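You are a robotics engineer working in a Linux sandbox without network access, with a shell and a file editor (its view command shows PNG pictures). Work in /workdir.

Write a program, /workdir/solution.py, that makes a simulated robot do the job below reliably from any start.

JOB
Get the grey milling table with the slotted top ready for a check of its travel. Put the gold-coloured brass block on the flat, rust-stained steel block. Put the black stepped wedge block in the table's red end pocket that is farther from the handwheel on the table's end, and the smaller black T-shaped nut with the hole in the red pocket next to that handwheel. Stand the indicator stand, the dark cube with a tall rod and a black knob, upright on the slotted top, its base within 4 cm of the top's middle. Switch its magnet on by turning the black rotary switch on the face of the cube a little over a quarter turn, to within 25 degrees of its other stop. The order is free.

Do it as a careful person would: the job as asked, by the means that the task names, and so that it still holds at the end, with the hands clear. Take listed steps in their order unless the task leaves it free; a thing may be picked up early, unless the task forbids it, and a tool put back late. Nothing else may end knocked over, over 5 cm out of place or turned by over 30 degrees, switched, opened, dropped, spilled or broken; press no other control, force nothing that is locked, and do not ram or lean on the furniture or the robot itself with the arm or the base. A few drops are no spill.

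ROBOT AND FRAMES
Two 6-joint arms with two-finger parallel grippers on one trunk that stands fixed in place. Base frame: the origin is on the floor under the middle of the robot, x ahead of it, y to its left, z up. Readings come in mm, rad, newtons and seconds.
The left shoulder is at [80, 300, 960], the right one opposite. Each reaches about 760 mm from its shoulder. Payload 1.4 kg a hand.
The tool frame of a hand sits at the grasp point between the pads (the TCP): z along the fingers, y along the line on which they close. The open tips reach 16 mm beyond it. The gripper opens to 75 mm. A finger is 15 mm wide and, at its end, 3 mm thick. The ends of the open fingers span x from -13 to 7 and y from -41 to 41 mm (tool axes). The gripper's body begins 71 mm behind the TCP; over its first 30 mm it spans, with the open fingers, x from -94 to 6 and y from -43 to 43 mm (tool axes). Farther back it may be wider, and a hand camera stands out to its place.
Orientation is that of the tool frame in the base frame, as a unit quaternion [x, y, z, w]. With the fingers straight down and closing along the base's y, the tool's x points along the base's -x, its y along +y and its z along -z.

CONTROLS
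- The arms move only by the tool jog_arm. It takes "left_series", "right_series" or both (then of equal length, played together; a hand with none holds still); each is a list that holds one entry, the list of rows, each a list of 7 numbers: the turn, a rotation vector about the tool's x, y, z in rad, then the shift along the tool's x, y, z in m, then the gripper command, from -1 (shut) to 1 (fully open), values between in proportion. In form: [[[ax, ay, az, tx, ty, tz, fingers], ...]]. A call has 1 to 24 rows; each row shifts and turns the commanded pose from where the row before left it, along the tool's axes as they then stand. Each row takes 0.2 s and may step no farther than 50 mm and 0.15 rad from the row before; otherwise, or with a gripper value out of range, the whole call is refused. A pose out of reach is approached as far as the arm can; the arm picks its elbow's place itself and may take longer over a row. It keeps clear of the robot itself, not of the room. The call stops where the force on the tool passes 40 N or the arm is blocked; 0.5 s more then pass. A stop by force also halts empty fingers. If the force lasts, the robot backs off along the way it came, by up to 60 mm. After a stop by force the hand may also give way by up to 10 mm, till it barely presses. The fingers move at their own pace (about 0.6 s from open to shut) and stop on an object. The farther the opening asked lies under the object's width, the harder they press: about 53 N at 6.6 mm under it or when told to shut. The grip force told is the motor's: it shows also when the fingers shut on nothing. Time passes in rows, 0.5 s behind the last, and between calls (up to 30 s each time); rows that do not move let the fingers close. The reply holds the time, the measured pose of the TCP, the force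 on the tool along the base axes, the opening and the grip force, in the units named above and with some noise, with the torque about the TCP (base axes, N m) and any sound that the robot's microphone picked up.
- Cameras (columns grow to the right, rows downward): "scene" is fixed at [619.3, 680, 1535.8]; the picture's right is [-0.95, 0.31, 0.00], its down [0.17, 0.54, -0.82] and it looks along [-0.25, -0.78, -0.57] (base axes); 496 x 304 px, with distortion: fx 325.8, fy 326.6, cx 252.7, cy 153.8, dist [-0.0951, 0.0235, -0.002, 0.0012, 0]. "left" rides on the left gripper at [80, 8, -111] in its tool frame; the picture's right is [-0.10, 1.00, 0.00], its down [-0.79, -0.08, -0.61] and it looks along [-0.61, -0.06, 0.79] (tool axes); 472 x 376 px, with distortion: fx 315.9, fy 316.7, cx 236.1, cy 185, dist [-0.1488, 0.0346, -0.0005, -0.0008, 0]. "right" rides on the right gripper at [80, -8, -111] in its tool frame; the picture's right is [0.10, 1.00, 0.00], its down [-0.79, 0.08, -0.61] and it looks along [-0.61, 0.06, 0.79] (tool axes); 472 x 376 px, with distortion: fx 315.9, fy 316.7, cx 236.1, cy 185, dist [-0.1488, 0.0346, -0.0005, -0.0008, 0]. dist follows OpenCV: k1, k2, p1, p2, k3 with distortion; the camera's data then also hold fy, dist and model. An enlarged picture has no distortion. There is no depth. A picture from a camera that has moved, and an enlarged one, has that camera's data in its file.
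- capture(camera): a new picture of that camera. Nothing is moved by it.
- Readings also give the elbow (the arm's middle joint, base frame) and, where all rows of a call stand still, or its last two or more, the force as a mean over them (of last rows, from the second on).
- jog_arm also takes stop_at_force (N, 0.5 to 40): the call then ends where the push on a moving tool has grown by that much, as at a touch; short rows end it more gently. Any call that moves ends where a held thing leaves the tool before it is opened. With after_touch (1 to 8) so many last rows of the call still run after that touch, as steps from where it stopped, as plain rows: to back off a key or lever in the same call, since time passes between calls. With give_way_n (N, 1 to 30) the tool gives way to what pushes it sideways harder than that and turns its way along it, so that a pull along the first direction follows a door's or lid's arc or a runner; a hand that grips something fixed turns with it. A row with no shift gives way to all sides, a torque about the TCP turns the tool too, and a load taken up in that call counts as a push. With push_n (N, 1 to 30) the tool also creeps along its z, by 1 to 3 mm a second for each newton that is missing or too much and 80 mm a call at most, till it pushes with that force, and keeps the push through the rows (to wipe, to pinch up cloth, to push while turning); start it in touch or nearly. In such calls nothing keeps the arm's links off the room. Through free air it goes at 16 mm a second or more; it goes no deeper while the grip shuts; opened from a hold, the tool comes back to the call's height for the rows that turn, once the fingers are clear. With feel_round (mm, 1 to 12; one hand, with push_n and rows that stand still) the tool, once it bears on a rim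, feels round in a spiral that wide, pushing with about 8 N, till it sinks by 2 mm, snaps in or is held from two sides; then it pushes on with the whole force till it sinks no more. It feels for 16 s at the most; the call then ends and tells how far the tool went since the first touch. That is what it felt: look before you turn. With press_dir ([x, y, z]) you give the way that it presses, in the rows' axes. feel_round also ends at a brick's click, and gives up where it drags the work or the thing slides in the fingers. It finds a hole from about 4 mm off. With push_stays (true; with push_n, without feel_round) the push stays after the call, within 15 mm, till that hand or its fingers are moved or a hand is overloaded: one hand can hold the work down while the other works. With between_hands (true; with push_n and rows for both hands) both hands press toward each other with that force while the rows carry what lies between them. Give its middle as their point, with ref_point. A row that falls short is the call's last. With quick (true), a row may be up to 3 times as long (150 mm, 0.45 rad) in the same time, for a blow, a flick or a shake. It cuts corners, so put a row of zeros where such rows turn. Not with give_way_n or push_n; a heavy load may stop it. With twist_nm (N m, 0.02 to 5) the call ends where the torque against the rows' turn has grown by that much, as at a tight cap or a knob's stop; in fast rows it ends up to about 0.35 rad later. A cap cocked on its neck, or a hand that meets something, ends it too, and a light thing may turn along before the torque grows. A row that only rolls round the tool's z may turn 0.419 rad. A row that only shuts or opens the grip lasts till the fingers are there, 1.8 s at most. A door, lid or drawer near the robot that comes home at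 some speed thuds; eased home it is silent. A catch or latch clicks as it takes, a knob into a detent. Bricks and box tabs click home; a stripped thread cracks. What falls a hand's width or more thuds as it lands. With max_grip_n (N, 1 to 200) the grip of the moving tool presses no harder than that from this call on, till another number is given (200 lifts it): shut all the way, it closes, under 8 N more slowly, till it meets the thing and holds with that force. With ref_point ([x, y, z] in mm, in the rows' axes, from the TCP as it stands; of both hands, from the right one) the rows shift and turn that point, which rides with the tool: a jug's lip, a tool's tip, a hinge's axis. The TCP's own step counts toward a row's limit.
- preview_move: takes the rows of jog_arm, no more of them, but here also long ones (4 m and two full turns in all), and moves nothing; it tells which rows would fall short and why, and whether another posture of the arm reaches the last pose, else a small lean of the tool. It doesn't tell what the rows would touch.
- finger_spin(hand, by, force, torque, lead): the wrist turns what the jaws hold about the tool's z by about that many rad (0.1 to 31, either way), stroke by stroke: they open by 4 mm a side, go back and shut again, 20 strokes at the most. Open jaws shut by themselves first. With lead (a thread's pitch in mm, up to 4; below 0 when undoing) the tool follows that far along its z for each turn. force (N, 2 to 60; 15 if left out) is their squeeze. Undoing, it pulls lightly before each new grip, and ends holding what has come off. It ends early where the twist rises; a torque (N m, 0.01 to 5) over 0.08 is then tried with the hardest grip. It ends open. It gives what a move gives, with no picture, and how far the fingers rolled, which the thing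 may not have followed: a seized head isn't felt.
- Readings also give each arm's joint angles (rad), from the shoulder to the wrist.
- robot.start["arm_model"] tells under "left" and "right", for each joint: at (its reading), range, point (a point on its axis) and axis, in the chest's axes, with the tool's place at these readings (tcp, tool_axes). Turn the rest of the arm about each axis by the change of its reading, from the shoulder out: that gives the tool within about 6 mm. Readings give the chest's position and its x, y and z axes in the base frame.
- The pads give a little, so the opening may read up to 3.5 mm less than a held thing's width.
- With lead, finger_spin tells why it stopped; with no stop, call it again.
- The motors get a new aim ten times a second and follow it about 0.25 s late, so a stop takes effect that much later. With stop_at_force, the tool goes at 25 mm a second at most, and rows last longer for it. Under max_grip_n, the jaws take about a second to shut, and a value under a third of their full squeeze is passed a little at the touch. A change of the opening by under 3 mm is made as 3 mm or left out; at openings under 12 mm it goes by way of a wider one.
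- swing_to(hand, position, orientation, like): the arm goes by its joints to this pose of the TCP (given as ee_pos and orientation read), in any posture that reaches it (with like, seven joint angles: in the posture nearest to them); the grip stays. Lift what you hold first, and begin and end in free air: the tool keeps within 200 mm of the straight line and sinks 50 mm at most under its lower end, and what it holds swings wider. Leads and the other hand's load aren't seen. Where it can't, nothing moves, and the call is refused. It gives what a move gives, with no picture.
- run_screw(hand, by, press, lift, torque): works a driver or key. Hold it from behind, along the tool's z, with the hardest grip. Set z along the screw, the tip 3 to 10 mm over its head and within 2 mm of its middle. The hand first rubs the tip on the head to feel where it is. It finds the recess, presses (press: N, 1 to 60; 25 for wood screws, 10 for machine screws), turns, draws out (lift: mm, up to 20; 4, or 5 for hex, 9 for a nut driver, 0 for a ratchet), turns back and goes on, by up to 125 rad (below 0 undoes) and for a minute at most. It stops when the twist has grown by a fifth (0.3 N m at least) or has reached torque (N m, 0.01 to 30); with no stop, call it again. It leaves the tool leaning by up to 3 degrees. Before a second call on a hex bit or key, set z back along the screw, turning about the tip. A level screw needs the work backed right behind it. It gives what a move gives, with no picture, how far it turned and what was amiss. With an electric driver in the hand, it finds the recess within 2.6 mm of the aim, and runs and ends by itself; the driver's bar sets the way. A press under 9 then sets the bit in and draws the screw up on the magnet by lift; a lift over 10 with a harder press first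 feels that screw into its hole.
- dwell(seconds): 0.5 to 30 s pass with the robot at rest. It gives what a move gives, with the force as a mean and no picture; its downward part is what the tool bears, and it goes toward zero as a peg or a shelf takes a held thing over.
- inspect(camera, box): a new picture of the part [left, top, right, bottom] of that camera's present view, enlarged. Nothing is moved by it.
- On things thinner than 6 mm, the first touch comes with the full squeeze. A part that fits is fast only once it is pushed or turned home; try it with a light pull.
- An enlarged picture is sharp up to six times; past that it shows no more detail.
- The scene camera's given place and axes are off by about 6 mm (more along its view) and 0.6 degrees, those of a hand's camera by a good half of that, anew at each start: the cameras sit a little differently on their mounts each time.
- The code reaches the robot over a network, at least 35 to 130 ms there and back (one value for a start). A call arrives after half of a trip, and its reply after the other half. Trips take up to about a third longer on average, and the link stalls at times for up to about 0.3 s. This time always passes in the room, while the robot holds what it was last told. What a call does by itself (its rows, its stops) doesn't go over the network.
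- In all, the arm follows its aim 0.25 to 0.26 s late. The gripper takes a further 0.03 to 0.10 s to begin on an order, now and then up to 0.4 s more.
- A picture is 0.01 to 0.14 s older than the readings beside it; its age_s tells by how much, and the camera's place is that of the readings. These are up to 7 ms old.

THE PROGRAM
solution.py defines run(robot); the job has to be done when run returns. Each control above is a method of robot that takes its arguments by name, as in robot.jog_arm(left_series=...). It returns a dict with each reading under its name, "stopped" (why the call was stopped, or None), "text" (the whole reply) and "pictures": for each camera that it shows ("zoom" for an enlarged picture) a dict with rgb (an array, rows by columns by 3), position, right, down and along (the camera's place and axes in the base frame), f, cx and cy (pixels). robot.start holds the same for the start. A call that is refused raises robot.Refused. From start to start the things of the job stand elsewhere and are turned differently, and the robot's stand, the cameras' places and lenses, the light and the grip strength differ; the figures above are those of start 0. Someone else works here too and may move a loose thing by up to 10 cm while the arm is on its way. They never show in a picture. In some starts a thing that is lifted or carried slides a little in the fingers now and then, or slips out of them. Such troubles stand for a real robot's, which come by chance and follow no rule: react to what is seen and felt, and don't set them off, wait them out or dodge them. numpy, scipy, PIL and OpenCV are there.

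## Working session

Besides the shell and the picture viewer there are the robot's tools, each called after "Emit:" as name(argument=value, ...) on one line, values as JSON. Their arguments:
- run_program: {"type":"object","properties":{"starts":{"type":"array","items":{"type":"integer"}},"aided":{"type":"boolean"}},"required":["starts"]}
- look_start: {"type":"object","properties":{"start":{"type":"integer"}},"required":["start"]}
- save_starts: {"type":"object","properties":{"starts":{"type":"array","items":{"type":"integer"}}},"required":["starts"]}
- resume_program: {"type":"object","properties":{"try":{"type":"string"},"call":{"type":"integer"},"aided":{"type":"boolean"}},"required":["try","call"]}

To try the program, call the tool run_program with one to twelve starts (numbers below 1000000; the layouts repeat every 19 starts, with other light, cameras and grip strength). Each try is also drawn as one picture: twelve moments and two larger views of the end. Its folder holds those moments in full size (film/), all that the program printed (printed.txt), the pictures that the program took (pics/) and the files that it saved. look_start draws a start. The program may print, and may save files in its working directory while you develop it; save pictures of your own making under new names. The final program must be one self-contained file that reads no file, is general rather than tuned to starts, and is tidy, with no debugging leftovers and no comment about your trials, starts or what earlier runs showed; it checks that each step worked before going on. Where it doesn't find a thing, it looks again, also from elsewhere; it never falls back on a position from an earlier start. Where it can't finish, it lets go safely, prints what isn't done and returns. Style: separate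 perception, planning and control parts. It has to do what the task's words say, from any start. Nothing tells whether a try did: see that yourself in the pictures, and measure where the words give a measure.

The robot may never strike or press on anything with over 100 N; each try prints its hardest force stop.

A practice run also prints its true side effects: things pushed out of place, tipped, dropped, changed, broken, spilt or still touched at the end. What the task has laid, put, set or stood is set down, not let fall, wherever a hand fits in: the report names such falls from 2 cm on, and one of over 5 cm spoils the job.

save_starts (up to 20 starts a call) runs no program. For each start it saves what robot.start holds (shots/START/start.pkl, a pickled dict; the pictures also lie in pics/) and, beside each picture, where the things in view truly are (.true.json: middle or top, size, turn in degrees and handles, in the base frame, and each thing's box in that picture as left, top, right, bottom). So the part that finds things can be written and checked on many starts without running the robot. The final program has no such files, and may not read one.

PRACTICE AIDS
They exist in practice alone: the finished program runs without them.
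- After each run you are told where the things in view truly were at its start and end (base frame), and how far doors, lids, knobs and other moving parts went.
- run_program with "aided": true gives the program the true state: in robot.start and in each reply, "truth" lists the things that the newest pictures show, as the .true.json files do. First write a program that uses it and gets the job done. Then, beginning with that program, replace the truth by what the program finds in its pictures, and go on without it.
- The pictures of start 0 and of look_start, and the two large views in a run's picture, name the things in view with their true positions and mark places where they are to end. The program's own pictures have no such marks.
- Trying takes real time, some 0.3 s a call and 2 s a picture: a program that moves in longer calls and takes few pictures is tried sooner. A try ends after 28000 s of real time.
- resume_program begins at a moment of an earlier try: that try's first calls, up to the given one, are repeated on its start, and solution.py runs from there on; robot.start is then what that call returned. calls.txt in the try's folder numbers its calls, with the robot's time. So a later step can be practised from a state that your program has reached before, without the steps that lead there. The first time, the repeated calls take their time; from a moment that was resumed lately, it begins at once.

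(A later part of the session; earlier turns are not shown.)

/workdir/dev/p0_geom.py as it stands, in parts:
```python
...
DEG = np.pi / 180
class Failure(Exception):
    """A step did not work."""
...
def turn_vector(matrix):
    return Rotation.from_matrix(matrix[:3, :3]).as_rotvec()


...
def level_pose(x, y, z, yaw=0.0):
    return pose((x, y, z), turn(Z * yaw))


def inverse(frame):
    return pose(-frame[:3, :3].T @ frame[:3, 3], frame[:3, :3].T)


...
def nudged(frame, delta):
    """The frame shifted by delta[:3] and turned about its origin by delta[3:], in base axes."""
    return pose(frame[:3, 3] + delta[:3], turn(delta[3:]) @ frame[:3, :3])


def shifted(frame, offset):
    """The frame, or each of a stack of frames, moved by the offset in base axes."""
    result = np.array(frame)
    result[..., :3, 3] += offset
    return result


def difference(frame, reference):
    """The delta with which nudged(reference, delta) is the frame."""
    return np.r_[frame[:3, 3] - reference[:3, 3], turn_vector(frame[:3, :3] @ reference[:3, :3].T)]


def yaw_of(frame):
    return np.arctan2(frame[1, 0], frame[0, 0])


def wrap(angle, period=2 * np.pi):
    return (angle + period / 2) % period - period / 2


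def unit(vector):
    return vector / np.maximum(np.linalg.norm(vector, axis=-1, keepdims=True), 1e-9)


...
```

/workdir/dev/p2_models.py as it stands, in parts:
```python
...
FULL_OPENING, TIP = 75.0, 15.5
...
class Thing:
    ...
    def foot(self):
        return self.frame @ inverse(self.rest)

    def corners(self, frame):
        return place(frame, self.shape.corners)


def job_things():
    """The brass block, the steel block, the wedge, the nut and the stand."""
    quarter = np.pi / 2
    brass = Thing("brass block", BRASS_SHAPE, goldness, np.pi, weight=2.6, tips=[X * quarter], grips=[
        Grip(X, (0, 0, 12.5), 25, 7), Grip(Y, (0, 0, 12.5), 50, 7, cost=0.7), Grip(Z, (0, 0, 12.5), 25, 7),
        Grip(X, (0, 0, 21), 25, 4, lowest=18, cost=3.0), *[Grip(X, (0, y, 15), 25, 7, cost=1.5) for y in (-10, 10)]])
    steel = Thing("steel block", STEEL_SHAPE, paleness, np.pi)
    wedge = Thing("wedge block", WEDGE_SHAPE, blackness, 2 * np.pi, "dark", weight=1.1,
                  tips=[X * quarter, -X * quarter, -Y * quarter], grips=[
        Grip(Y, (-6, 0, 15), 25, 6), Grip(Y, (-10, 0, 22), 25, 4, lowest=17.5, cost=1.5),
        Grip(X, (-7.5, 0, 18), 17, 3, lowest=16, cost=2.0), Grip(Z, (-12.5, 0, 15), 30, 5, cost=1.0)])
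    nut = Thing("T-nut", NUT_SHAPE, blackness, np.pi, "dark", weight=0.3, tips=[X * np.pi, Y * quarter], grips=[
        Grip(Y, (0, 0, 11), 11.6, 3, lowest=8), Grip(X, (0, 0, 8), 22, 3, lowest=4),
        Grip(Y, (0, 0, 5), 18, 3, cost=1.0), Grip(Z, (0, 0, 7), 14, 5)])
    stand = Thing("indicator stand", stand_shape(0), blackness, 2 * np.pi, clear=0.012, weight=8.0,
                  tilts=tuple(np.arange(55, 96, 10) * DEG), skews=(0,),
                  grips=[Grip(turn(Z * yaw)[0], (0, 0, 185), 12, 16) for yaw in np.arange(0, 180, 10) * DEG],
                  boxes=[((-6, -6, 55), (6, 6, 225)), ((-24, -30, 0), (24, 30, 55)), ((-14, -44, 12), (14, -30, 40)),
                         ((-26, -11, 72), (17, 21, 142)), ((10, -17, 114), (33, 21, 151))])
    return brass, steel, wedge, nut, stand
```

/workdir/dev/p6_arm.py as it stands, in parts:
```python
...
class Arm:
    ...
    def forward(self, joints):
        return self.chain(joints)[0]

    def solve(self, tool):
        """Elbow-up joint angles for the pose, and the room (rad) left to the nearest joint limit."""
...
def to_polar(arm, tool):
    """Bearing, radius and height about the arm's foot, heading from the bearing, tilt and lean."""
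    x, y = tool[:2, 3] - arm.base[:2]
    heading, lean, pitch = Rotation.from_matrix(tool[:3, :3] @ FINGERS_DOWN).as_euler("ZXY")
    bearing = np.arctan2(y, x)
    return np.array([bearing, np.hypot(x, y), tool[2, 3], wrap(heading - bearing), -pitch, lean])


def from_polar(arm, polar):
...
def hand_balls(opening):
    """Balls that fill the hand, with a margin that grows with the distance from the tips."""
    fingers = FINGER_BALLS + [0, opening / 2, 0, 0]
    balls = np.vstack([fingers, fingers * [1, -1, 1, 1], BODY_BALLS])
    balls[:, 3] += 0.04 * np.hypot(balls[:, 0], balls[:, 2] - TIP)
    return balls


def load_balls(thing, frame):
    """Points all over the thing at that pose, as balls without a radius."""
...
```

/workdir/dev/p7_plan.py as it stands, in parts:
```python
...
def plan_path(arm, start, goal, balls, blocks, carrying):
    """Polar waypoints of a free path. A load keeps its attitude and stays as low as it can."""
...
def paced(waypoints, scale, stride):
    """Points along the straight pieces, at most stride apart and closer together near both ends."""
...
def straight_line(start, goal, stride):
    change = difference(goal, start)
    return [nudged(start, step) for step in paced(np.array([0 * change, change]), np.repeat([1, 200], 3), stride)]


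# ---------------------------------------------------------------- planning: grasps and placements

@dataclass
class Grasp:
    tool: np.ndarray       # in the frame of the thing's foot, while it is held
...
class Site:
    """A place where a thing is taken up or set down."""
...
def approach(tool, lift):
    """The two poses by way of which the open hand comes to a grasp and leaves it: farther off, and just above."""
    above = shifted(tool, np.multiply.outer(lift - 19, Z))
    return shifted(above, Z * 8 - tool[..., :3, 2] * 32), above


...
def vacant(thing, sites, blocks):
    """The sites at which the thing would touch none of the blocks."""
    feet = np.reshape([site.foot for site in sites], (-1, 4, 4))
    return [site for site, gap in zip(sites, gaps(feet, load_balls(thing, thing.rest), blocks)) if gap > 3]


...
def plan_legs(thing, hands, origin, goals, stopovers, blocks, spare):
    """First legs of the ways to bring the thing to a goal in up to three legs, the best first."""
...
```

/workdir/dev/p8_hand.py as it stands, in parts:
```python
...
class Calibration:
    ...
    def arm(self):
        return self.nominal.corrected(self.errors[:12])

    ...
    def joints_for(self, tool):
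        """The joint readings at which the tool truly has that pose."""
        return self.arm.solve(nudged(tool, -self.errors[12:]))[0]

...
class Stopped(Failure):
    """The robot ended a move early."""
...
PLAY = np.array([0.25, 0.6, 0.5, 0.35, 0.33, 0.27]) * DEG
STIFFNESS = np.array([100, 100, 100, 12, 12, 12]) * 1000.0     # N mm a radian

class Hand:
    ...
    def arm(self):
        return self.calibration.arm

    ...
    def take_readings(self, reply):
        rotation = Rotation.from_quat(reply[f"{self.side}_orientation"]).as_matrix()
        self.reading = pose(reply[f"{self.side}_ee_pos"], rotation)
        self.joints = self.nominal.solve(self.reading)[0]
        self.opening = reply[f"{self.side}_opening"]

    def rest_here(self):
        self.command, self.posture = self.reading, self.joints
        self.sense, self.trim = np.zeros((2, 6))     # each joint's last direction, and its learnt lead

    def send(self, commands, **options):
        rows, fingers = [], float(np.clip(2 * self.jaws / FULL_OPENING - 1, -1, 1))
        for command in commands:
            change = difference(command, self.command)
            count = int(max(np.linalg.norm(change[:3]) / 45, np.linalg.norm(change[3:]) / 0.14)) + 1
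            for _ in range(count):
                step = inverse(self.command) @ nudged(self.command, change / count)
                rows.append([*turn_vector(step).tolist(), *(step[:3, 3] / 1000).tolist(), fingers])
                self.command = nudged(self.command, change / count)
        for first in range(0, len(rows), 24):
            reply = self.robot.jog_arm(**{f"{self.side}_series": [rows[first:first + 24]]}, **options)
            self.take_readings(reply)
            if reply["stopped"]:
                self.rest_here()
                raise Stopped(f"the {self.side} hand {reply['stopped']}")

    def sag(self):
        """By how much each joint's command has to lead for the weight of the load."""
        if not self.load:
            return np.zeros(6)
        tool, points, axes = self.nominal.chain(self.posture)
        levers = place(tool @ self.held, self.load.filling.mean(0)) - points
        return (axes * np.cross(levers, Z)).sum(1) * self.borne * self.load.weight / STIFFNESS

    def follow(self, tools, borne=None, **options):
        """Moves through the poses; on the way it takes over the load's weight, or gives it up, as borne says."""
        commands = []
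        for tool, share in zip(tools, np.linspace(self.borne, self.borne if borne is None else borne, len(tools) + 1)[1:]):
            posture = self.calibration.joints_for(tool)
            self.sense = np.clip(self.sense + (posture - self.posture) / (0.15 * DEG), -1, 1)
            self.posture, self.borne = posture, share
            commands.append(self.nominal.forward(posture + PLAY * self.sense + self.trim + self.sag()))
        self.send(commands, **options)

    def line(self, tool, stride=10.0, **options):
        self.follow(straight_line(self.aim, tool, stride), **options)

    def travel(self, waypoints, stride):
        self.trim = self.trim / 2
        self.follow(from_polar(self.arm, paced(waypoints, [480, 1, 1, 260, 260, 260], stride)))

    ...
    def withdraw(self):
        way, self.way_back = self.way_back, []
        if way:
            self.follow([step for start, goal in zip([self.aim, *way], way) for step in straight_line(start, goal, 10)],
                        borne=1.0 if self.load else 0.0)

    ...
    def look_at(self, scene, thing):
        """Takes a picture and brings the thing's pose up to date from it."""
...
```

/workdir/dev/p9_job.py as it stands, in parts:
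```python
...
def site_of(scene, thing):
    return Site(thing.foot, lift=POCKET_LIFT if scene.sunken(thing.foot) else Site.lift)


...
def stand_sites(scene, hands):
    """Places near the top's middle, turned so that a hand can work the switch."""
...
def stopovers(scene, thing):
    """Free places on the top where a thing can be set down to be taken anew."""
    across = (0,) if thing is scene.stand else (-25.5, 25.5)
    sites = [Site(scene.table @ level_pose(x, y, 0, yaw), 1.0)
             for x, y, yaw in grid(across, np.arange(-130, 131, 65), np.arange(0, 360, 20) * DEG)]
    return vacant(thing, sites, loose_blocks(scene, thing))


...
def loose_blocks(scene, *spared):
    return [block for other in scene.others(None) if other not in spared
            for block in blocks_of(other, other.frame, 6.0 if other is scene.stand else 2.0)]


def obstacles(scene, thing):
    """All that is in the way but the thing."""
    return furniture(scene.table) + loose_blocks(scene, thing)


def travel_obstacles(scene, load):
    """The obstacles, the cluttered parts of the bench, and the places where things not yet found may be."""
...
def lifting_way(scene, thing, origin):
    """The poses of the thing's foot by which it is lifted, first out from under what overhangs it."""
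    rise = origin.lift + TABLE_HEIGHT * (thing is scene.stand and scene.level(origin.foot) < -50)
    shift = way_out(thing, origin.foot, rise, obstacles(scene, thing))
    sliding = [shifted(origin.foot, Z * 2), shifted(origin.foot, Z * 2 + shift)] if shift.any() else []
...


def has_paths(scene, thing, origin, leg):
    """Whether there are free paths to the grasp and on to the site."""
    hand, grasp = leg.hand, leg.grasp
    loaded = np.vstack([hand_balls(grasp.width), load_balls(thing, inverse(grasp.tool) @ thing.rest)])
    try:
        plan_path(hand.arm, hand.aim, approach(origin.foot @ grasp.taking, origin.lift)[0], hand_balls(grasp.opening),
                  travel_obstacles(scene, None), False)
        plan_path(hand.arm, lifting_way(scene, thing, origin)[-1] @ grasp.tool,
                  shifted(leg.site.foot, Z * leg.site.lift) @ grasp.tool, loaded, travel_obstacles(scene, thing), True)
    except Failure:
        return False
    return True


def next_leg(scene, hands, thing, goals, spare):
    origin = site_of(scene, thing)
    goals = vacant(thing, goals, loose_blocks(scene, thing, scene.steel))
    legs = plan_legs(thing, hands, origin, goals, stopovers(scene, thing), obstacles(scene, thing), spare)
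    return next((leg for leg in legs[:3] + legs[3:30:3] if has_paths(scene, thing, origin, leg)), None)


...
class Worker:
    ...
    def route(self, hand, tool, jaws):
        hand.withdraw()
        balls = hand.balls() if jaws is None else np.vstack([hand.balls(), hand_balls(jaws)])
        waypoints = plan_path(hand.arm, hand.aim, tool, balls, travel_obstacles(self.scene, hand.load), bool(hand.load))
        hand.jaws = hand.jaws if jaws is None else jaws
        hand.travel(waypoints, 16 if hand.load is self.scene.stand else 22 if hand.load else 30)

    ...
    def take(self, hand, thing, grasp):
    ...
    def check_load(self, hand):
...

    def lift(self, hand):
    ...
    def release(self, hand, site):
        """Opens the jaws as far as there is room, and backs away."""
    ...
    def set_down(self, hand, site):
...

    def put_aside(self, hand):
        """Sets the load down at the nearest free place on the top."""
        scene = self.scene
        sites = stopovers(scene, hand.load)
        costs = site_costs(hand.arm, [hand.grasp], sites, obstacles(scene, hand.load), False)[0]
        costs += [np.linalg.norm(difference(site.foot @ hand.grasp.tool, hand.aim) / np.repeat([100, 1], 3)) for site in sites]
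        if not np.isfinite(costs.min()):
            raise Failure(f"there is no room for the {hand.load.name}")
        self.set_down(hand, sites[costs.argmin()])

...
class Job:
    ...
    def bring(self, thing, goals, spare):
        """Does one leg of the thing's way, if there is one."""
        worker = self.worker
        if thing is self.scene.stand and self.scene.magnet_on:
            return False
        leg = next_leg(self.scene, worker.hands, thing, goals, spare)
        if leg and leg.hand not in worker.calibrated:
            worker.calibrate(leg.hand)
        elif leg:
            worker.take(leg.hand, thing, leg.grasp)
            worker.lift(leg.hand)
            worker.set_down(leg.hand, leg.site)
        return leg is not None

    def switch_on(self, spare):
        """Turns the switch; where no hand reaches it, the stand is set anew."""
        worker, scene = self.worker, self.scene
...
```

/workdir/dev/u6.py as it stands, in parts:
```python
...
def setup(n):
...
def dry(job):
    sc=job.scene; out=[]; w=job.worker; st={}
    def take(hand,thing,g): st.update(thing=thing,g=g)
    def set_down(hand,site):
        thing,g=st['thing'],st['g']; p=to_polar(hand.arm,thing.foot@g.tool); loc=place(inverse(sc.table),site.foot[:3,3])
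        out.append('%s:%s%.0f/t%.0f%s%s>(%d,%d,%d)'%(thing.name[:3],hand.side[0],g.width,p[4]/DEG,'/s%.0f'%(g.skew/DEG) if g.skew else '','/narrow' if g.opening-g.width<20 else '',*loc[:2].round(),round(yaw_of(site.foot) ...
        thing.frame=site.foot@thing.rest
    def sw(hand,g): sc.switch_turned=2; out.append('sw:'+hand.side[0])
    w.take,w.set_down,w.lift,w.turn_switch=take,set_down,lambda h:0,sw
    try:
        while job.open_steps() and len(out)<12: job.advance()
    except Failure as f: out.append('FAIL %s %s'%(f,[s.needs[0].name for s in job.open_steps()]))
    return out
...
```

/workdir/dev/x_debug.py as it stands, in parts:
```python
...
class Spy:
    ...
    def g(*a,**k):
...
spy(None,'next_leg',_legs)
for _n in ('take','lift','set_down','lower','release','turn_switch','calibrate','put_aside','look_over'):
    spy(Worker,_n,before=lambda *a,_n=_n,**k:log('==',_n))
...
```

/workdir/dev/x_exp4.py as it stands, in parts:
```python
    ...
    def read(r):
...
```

```bash
cd /workdir/dev; cat > ed.py <<'E'
def sub(f,a,b):
    s=open(f).read(); assert s.count(a)==1,(f,s.count(a),a); open(f,'w').write(s.replace(a,b))
def between(f,a,b,new):
    s=open(f).read(); i=s.index(a); j=s.index(b,i+1) if b else len(s); open(f,'w').write(s[:i]+new+s[j:])
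E
python3 - <<'E'
from ed import *
sub('p2_models.py','weight=8.0','weight=13.3')
sub('p8_hand.py','np.array([100, 100, 100, 12, 12, 12]) * 1000.0','np.array([77, 77, 77, 9, 9, 9]) * 1000.0')
between('p8_hand.py','    def send(','    def sag(','''    def send(self, commands, **options):
        rows, fingers = [], float(np.clip(2 * self.jaws / FULL_OPENING - 1, -1, 1))
        for command in commands:
            change = difference(command, self.command)
            count = int(row_share(change)) + 1
            for _ in range(count):
                step = inverse(self.command) @ nudged(self.command, change / count)
                rows.append([*turn_vector(step).tolist(), *(step[:3, 3] / 1000).tolist(), fingers])
                self.command = nudged(self.command, change / count)
        for first in range(0, len(rows), MOST_ROWS):
            reply = self.robot.jog_arm(**{f"{self.side}_series": [rows[first:first + MOST_ROWS]]}, **options)
            self.take_readings(reply)
            if reply["stopped"]:
                self.rest_here()
                raise Stopped(f"the {self.side} hand {reply['stopped']}")

''')
between('p8_hand.py','    def follow(','    def line(','''    def commands_for(self, tools, borne=None):
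        """The commands that lead through the poses, while the share of the load that is borne goes to borne."""
        commands, shares = [], np.linspace(self.borne, self.borne if borne is None else borne, len(tools) + 1)
        for tool, self.borne in zip(tools, shares[1:]):
            posture = self.calibration.joints_for(tool)
            self.sense = np.clip(self.sense + (posture - self.posture) / (0.15 * DEG), -1, 1)
            self.posture = posture
            commands.append(self.nominal.forward(posture + PLAY * self.sense + self.trim + self.sag()))
        return commands

    def follow(self, tools, borne=None, **options):
        self.send(self.commands_for(tools, borne), **options)

''')
sub('p8_hand.py','''            self.follow([step for start, goal in zip([self.aim, *way], way) for step in straight_line(start, goal, 10)],
                        borne=1.0 if self.load else 0.0)''','''            self.follow(straight_lines([self.aim, *way], 10), borne=1.0 if self.load else 0.0)''')
sub('p8_hand.py','''        self.follow(from_polar(self.arm, paced(waypoints, [480, 1, 1, 260, 260, 260], stride)))''','''        self.follow(polar_line(self.arm, waypoints, stride))''')
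sub('p7_plan.py','''

# ---------------------------------------------------------------- planning: grasps and placements
''','''

def straight_lines(poses, stride):
    return [step for start, goal in zip(poses, poses[1:]) for step in straight_line(start, goal, stride)]


def polar_line(arm, waypoints, stride):
    return list(from_polar(arm, paced(waypoints, [480, 1, 1, 260, 260, 260], stride)))


MOST_ROWS = 24


def row_share(change):
    """The change of a pose, as a share of what one row may do."""
    return max(np.linalg.norm(change[:3]) / 49.5, np.linalg.norm(change[3:]) / 0.149)


def thinned(poses):
    """As few of the poses after the first as rows can follow without cutting corners."""
    def is_row(first, last):
        ends = np.array([difference(poses[index], poses[first]) for index in range(first + 1, last + 1)])
        aside = np.linalg.norm(np.cross(ends[:, :3], unit(ends[-1, :3])), axis=1)
        return row_share(ends[-1]) < 1 and aside.max() < 8

    kept = [0]
    for index in range(2, len(poses)):
        if not is_row(kept[-1], index):
            kept.append(index - 1)
    return [poses[index] for index in (*kept[1:], -1)]


# ---------------------------------------------------------------- planning: grasps and placements
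''')
between('p9_job.py','def has_paths','def next_leg','''def heaving_commands(scene, hand, origin, site, most_rows):
    """The commands by which a hand takes up its heavy load, carries it well clear of all, and sets it down."""
    thing, tool, margin = hand.load, hand.grasp.tool, Z * 20
    rising = [foot @ tool for foot in (origin.foot, *lifting_way(scene, thing, origin))]
    rising.append(shifted(rising[-1], margin))
    sinking = [shifted(site.foot @ tool, Z * site.lift + margin), site.foot @ tool]
    balls = np.vstack([hand_balls(hand.grasp.width), load_balls(thing, hand.held) + [0, 0, 0, 15]])
    path = plan_path(hand.arm, rising[-1], sinking[0], balls, travel_obstacles(scene, thing), True)
    commands = hand.commands_for(rising[:1]) + hand.commands_for(rising[:1] * 40, 1.0)
    commands += hand.commands_for(straight_lines(rising, 4) + polar_line(hand.arm, path, 4) + straight_lines(sinking, 4))
    commands = thinned(commands + hand.commands_for(sinking[1:] * 40, 0.0))
    if len(commands) > most_rows:
        raise Failure(f"the way of the {thing.name} is too long for one move")
    return commands


def has_paths(scene, thing, origin, leg):
    """Whether there are free paths to the grasp and on to the site."""
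    hand, grasp = copy.copy(leg.hand), leg.grasp
    hand.load, hand.grasp, hand.opening = thing, grasp, grasp.width
    try:
        plan_path(hand.arm, hand.aim, approach(origin.foot @ grasp.taking, origin.lift)[0], hand_balls(grasp.opening),
                  travel_obstacles(scene, None), False)
        if thing is scene.stand:
            heaving_commands(scene, hand, origin, leg.site, MOST_ROWS - 2)
        else:
            plan_path(hand.arm, lifting_way(scene, thing, origin)[-1] @ grasp.tool,
                      shifted(leg.site.foot, Z * leg.site.lift) @ grasp.tool, hand.balls(),
                      travel_obstacles(scene, thing), True)
    except Failure:
        return False
    return True


''')
sub('p9_job.py','16 if hand.load is self.scene.stand else 22 if hand.load else 30','22 if hand.load else 30')
sub('p9_job.py','''    def put_aside(self, hand):''','''    def heave(self, hand, site):
        """Carries the stand in one slow move: under its weight the arm hangs too far below its command to halt."""
        scene, thing = self.scene, hand.load
        commands = heaving_commands(scene, hand, site_of(scene, thing), site, MOST_ROWS)
        thing.frame, hand.way_back = None, []
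        hand.send(commands, stop_at_force=40)
        self.check_load(hand)
        reached = hand.tool @ inverse(hand.grasp.tool)
        self.release(hand, Site(level_pose(*reached[:2, 3], site.foot[2, 3], yaw_of(reached))))
        hand.look_at(scene, thing)

    def put_aside(self, hand):''')
sub('p9_job.py','''            worker.take(leg.hand, thing, leg.grasp)
            worker.lift(leg.hand)
            worker.set_down(leg.hand, leg.site)
''','''            worker.take(leg.hand, thing, leg.grasp)
            if thing is self.scene.stand:
                worker.heave(leg.hand, leg.site)
            else:
                worker.lift(leg.hand)
                worker.set_down(leg.hand, leg.site)
''')
sub('p9_job.py','''            hand.withdraw()
            if hand.load:
                self.worker.put_aside(hand)''','''            if hand.load is self.scene.stand:
                hand.borne = 0.0
                self.worker.release(hand, Site(hand.tool @ inverse(hand.grasp.tool)))
                self.scene.stand.frame = None
            hand.withdraw()
            if hand.load:
                self.worker.put_aside(hand)''')
sub('u6.py',"w.take,w.set_down,","w.heave=set_down; w.take,w.set_down,")
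sub('x_debug.py',"'take','lift',","'take','lift','heave',")
E
cat >> u6.py <<'E'
E
cat > u25.py <<'E'
from u6 import *
import lib,u6
for n in map(int,sys.argv[1:]):
    job=setup(n); sc=job.scene; hands=job.worker.hands
    sc.nut.frame=sc.table@level_pose(0,-196,-16); sc.wedge.frame=sc.table@level_pose(0,192,-16); sc.brass.frame=sc.steel.frame@level_pose(0,0,20,np.pi/2)
    thing=sc.stand; origin=site_of(sc,thing); t=time.time()
    goals=vacant(thing,stand_sites(sc,hands),loose_blocks(sc,thing,sc.steel))
    legs=plan_legs(thing,hands,origin,goals,stopovers(sc,thing),obstacles(sc,thing),28); out=[]
    for leg in legs[:3]+legs[3:30:3]:
        h=copy.copy(leg.hand); h.load,h.grasp,h.opening=thing,leg.grasp,12
        try: rows=len(heaving_commands(sc,h,origin,leg.site,99))
        except Failure as f: rows=0
        h.borne=1; g=[]
        for F in (origin.foot,leg.site.foot):
            h.posture=h.arm.solve(F@leg.grasp.tool)[0]; g.append(np.linalg.norm(h.arm.forward(h.posture+h.sag())[:3,3]-h.arm.forward(h.posture)[:3,3]))
        out.append('%s%d/%.1f/t%d/y%d/g%d,%d%s'%(h.side[0],rows,leg.cost,round(to_polar(h.arm,origin.foot@leg.grasp.tool)[4]/DEG),round(wrap(yaw_of(leg.site.foot)-yaw_of(origin.foot))/DEG),*g,'' if any(leg.site is x for x in goals) else 'S'))
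    print(n,*out[:7],round(time.time()-t),flush=True)
E
python3 u25.py 0 2 3 4 5 6 7 8 9 10 11 12 13 14 15 16 18
```

```text
0 l18/5.3/t85/y10/g103,192 l18/5.3/t85/y0/g123,192 l18/5.3/t85/y-40/g160,192 l19/5.3/t85/y-40/g163,190 l18/5.3/t85/y-40/g156,180 l19/5.5/t75/y-40/g154,177 l17/5.6/t75/y0/g122,177 13
2 r21/5.3/t75/y-79/g194,106 r21/5.3/t85/y-79/g201,129 r21/5.3/t85/y-79/g204,109 r19/5.3/t85/y-69/g199,109 r21/5.5/t75/y-79/g192,124 r20/6.8/t95/y-69/g201,111 r21/6.8/t95/y-79/g203,131 10
3 r0/4.7/t75/y16/g190,107 r0/4.8/t75/y16/g188,124 r0/4.9/t75/y16/g186,91 r0/5.2/t75/y16/g180,140 l19/5.3/t85/y16/g133,186 l18/5.6/t75/y16/g98,175 l20/5.8/t75/y6/g147,171 12
4 r17/4.6/t75/y2/g166,77 r17/4.6/t75/y2/g170,91 r18/4.6/t75/y2/g126,144 r18/4.6/t75/y2/g143,139 r18/4.6/t75/y2/g110,140 r17/4.7/t65/y2/g135,125 r16/4.9/t65/y2/g154,75 15
5 l18/5.3/t85/y5/g90,193 l19/5.3/t85/y-45/g156,193 l19/5.3/t85/y-35/g156,193 l18/5.3/t85/y5/g109,192 l20/5.4/t85/y-45/g129,184 l18/5.7/t85/y15/g74,193 l18/6.0/t75/y-35/g150,177 14
6 l23/4.7/t75/y-69/g105,174 l19/4.7/t75/y-19/g153,174 l20/4.7/t75/y1/g127,174 l18/4.7/t75/y11/g109,174 l20/4.7/t75/y-49/g139,174 l23/4.7/t75/y-69/g90,171 l18/5.0/t75/y11/g84,158 17
7 l19/6.0/t85/y-40/g169,196 l20/6.1/t85/y-40/g159,193 l19/6.1/t85/y-40/g171,192 l19/6.1/t85/y0/g133,197 l19/6.2/t85/y0/g151,193 l19/6.8/t95/y0/g131,206 l18/6.8/t95/y20/g96,206 12
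8 l19/7.5/t95/y-4/g161,209 l19/7.5/t95/y-4/g143,207 l20/7.6/t95/y-4/g176,203 l19/7.6/t95/y16/g125,209 l18/9.6/t95/y36/g101,209 6
9 l22/7.8/t95/y-89/g118,197 r23/8.3/t85/y-89/g211,83 4
10 l20/5.3/t85/y-15/g148,193 l19/5.3/t85/y-25/g165,193 l19/5.3/t85/y-25/g176,192 l19/5.4/t85/y-15/g130,186 l18/5.7/t85/y25/g96,192 l19/6.0/t75/y-25/g169,177 l19/6.3/t75/y-35/g173,177 13
11 r19/4.6/t75/y-38/g154,131 r18/4.6/t75/y-38/g142,113 r18/4.6/t75/y-38/g125,96 r19/4.6/t75/y-38/g108,83 r19/4.6/t75/y-38/g101,105 r20/4.6/t75/y-38/g149,149 r20/4.7/t65/y-18/g105,106 20
12 r19/5.3/t85/y-10/g201,164 r19/5.3/t85/y-10/g204,150 r18/5.3/t85/y-10/g199,131 r19/5.3/t85/y-10/g191,171 r19/6.8/t95/y-10/g203,168 r19/6.8/t95/y-10/g193,175 9
13 l20/4.6/t75/y-19/g123,168 l20/4.6/t75/y-19/g106,165 l19/4.6/t75/y-19/g90,156 l20/4.6/t75/y-19/g151,150 l19/4.7/t75/y-19/g155,134 l18/5.1/t65/y-9/g103,150 l20/5.3/t85/y-19/g124,178 17
14 l19/10.8/t85/y-68/g137,194S l19/10.8/t85/y-68/g156,188S l18/11.3/t85/y-68/g173,175S l19/11.7/t85/y-48/g185,187S l20/12.0/t95/y-88/g121,193S l18/12.2/t95/y-68/g187,162S l17/13.0/t95/y-48/g193,179S 11
15 l21/4.7/t75/y-87/g120,174 l21/4.7/t75/y-77/g137,174 l21/4.7/t75/y-37/g159,174 l21/4.7/t75/y-17/g131,174 l21/4.7/t75/y-67/g152,174 l20/4.7/t75/y-87/g104,171 l21/5.3/t85/y-77/g170,151 17
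16 l20/5.3/t85/y-26/g176,193 l19/5.3/t85/y-6/g144,193 l20/5.3/t85/y-76/g145,193 l20/5.3/t85/y-86/g126,193 l19/5.3/t85/y-36/g184,192 l20/5.4/t85/y-76/g163,186 l19/5.9/t75/y-6/g141,177 14
18 r19/6.2/t85/y-10/g211,160 r19/6.5/t85/y-10/g209,143 r19/6.8/t95/y-10/g214,163 r19/6.8/t95/y-10/g209,174 l19/7.5/t95/y-40/g173,207 l19/7.6/t95/y10/g124,209 l19/7.6/t95/y-20/g171,209 10
```

```bash
cd /workdir/dev; ls; wc -l p*.py x_debug.py; cat mk.sh lg.sh; ls ../runs | tail -20
```

```text
P.pkl
cal15.pkl
cal19.pkl
ed.py
lg.sh
lib.py
mk.sh
old
p0_geom.py
p1_shape.py
p2_models.py
p3_view.py
p4_fit.py
p5_find.py
p6_arm.py
p7_plan.py
p8_hand.py
p9_job.py
t2.py
t6.py
t8.py
t9.py
u1.py
u10.py
u11.py
u12.py
u13.py
u14.py
u15.py
u16.py
u17.py
u18.py
u19.py
u2.py
u20.py
u21.py
u22.py
u23.py
u24.py
u25.py
u3.py
u4.py
u5.py
u6.py
u7.py
u8.py
u9.py
x_base.py
x_debug.py
x_exp1.py
x_exp2.py
x_exp3.py
x_exp4.py
x_exp5.py
x_extra4.py
x_extra6.py
x_unflip.py
    88 p0_geom.py
    98 p1_shape.py
   200 p2_models.py
    98 p3_view.py
   160 p4_fit.py
   335 p5_find.py
   212 p6_arm.py
   273 p7_plan.py
   215 p8_hand.py
   536 p9_job.py
    97 x_debug.py
  2312 total
#!/bin/bash
cd /workdir/dev; cat p[0-9]_*.py "$@" > ../solution.py
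#!/bin/bash
# brief log: ./lg.sh RUN [from]
grep -v -E '^\[[0-9]+ [0-9]+s\] +(l|r) [0-9]+ at|examine|camera OK|mount|== (lower|lift|release|take|set_down)' /workdir/runs/$1/log.txt | sed -E 's/ +/ /g; s/ cam \[[^]]*\] \[[^]]*\]//; s/ sd \[.*//' | cut -c1-170 | tail -n +${2:-1}
005_start14
005_start15
005_start16
005_start9
006_start15
006_start19
007_start6
008_start0
008_start6
008_start9
009_start0
009_start4
010_start4
010_start6
011_start4
011_start6
012_start6
013_start4
014_start4
015_start4
```

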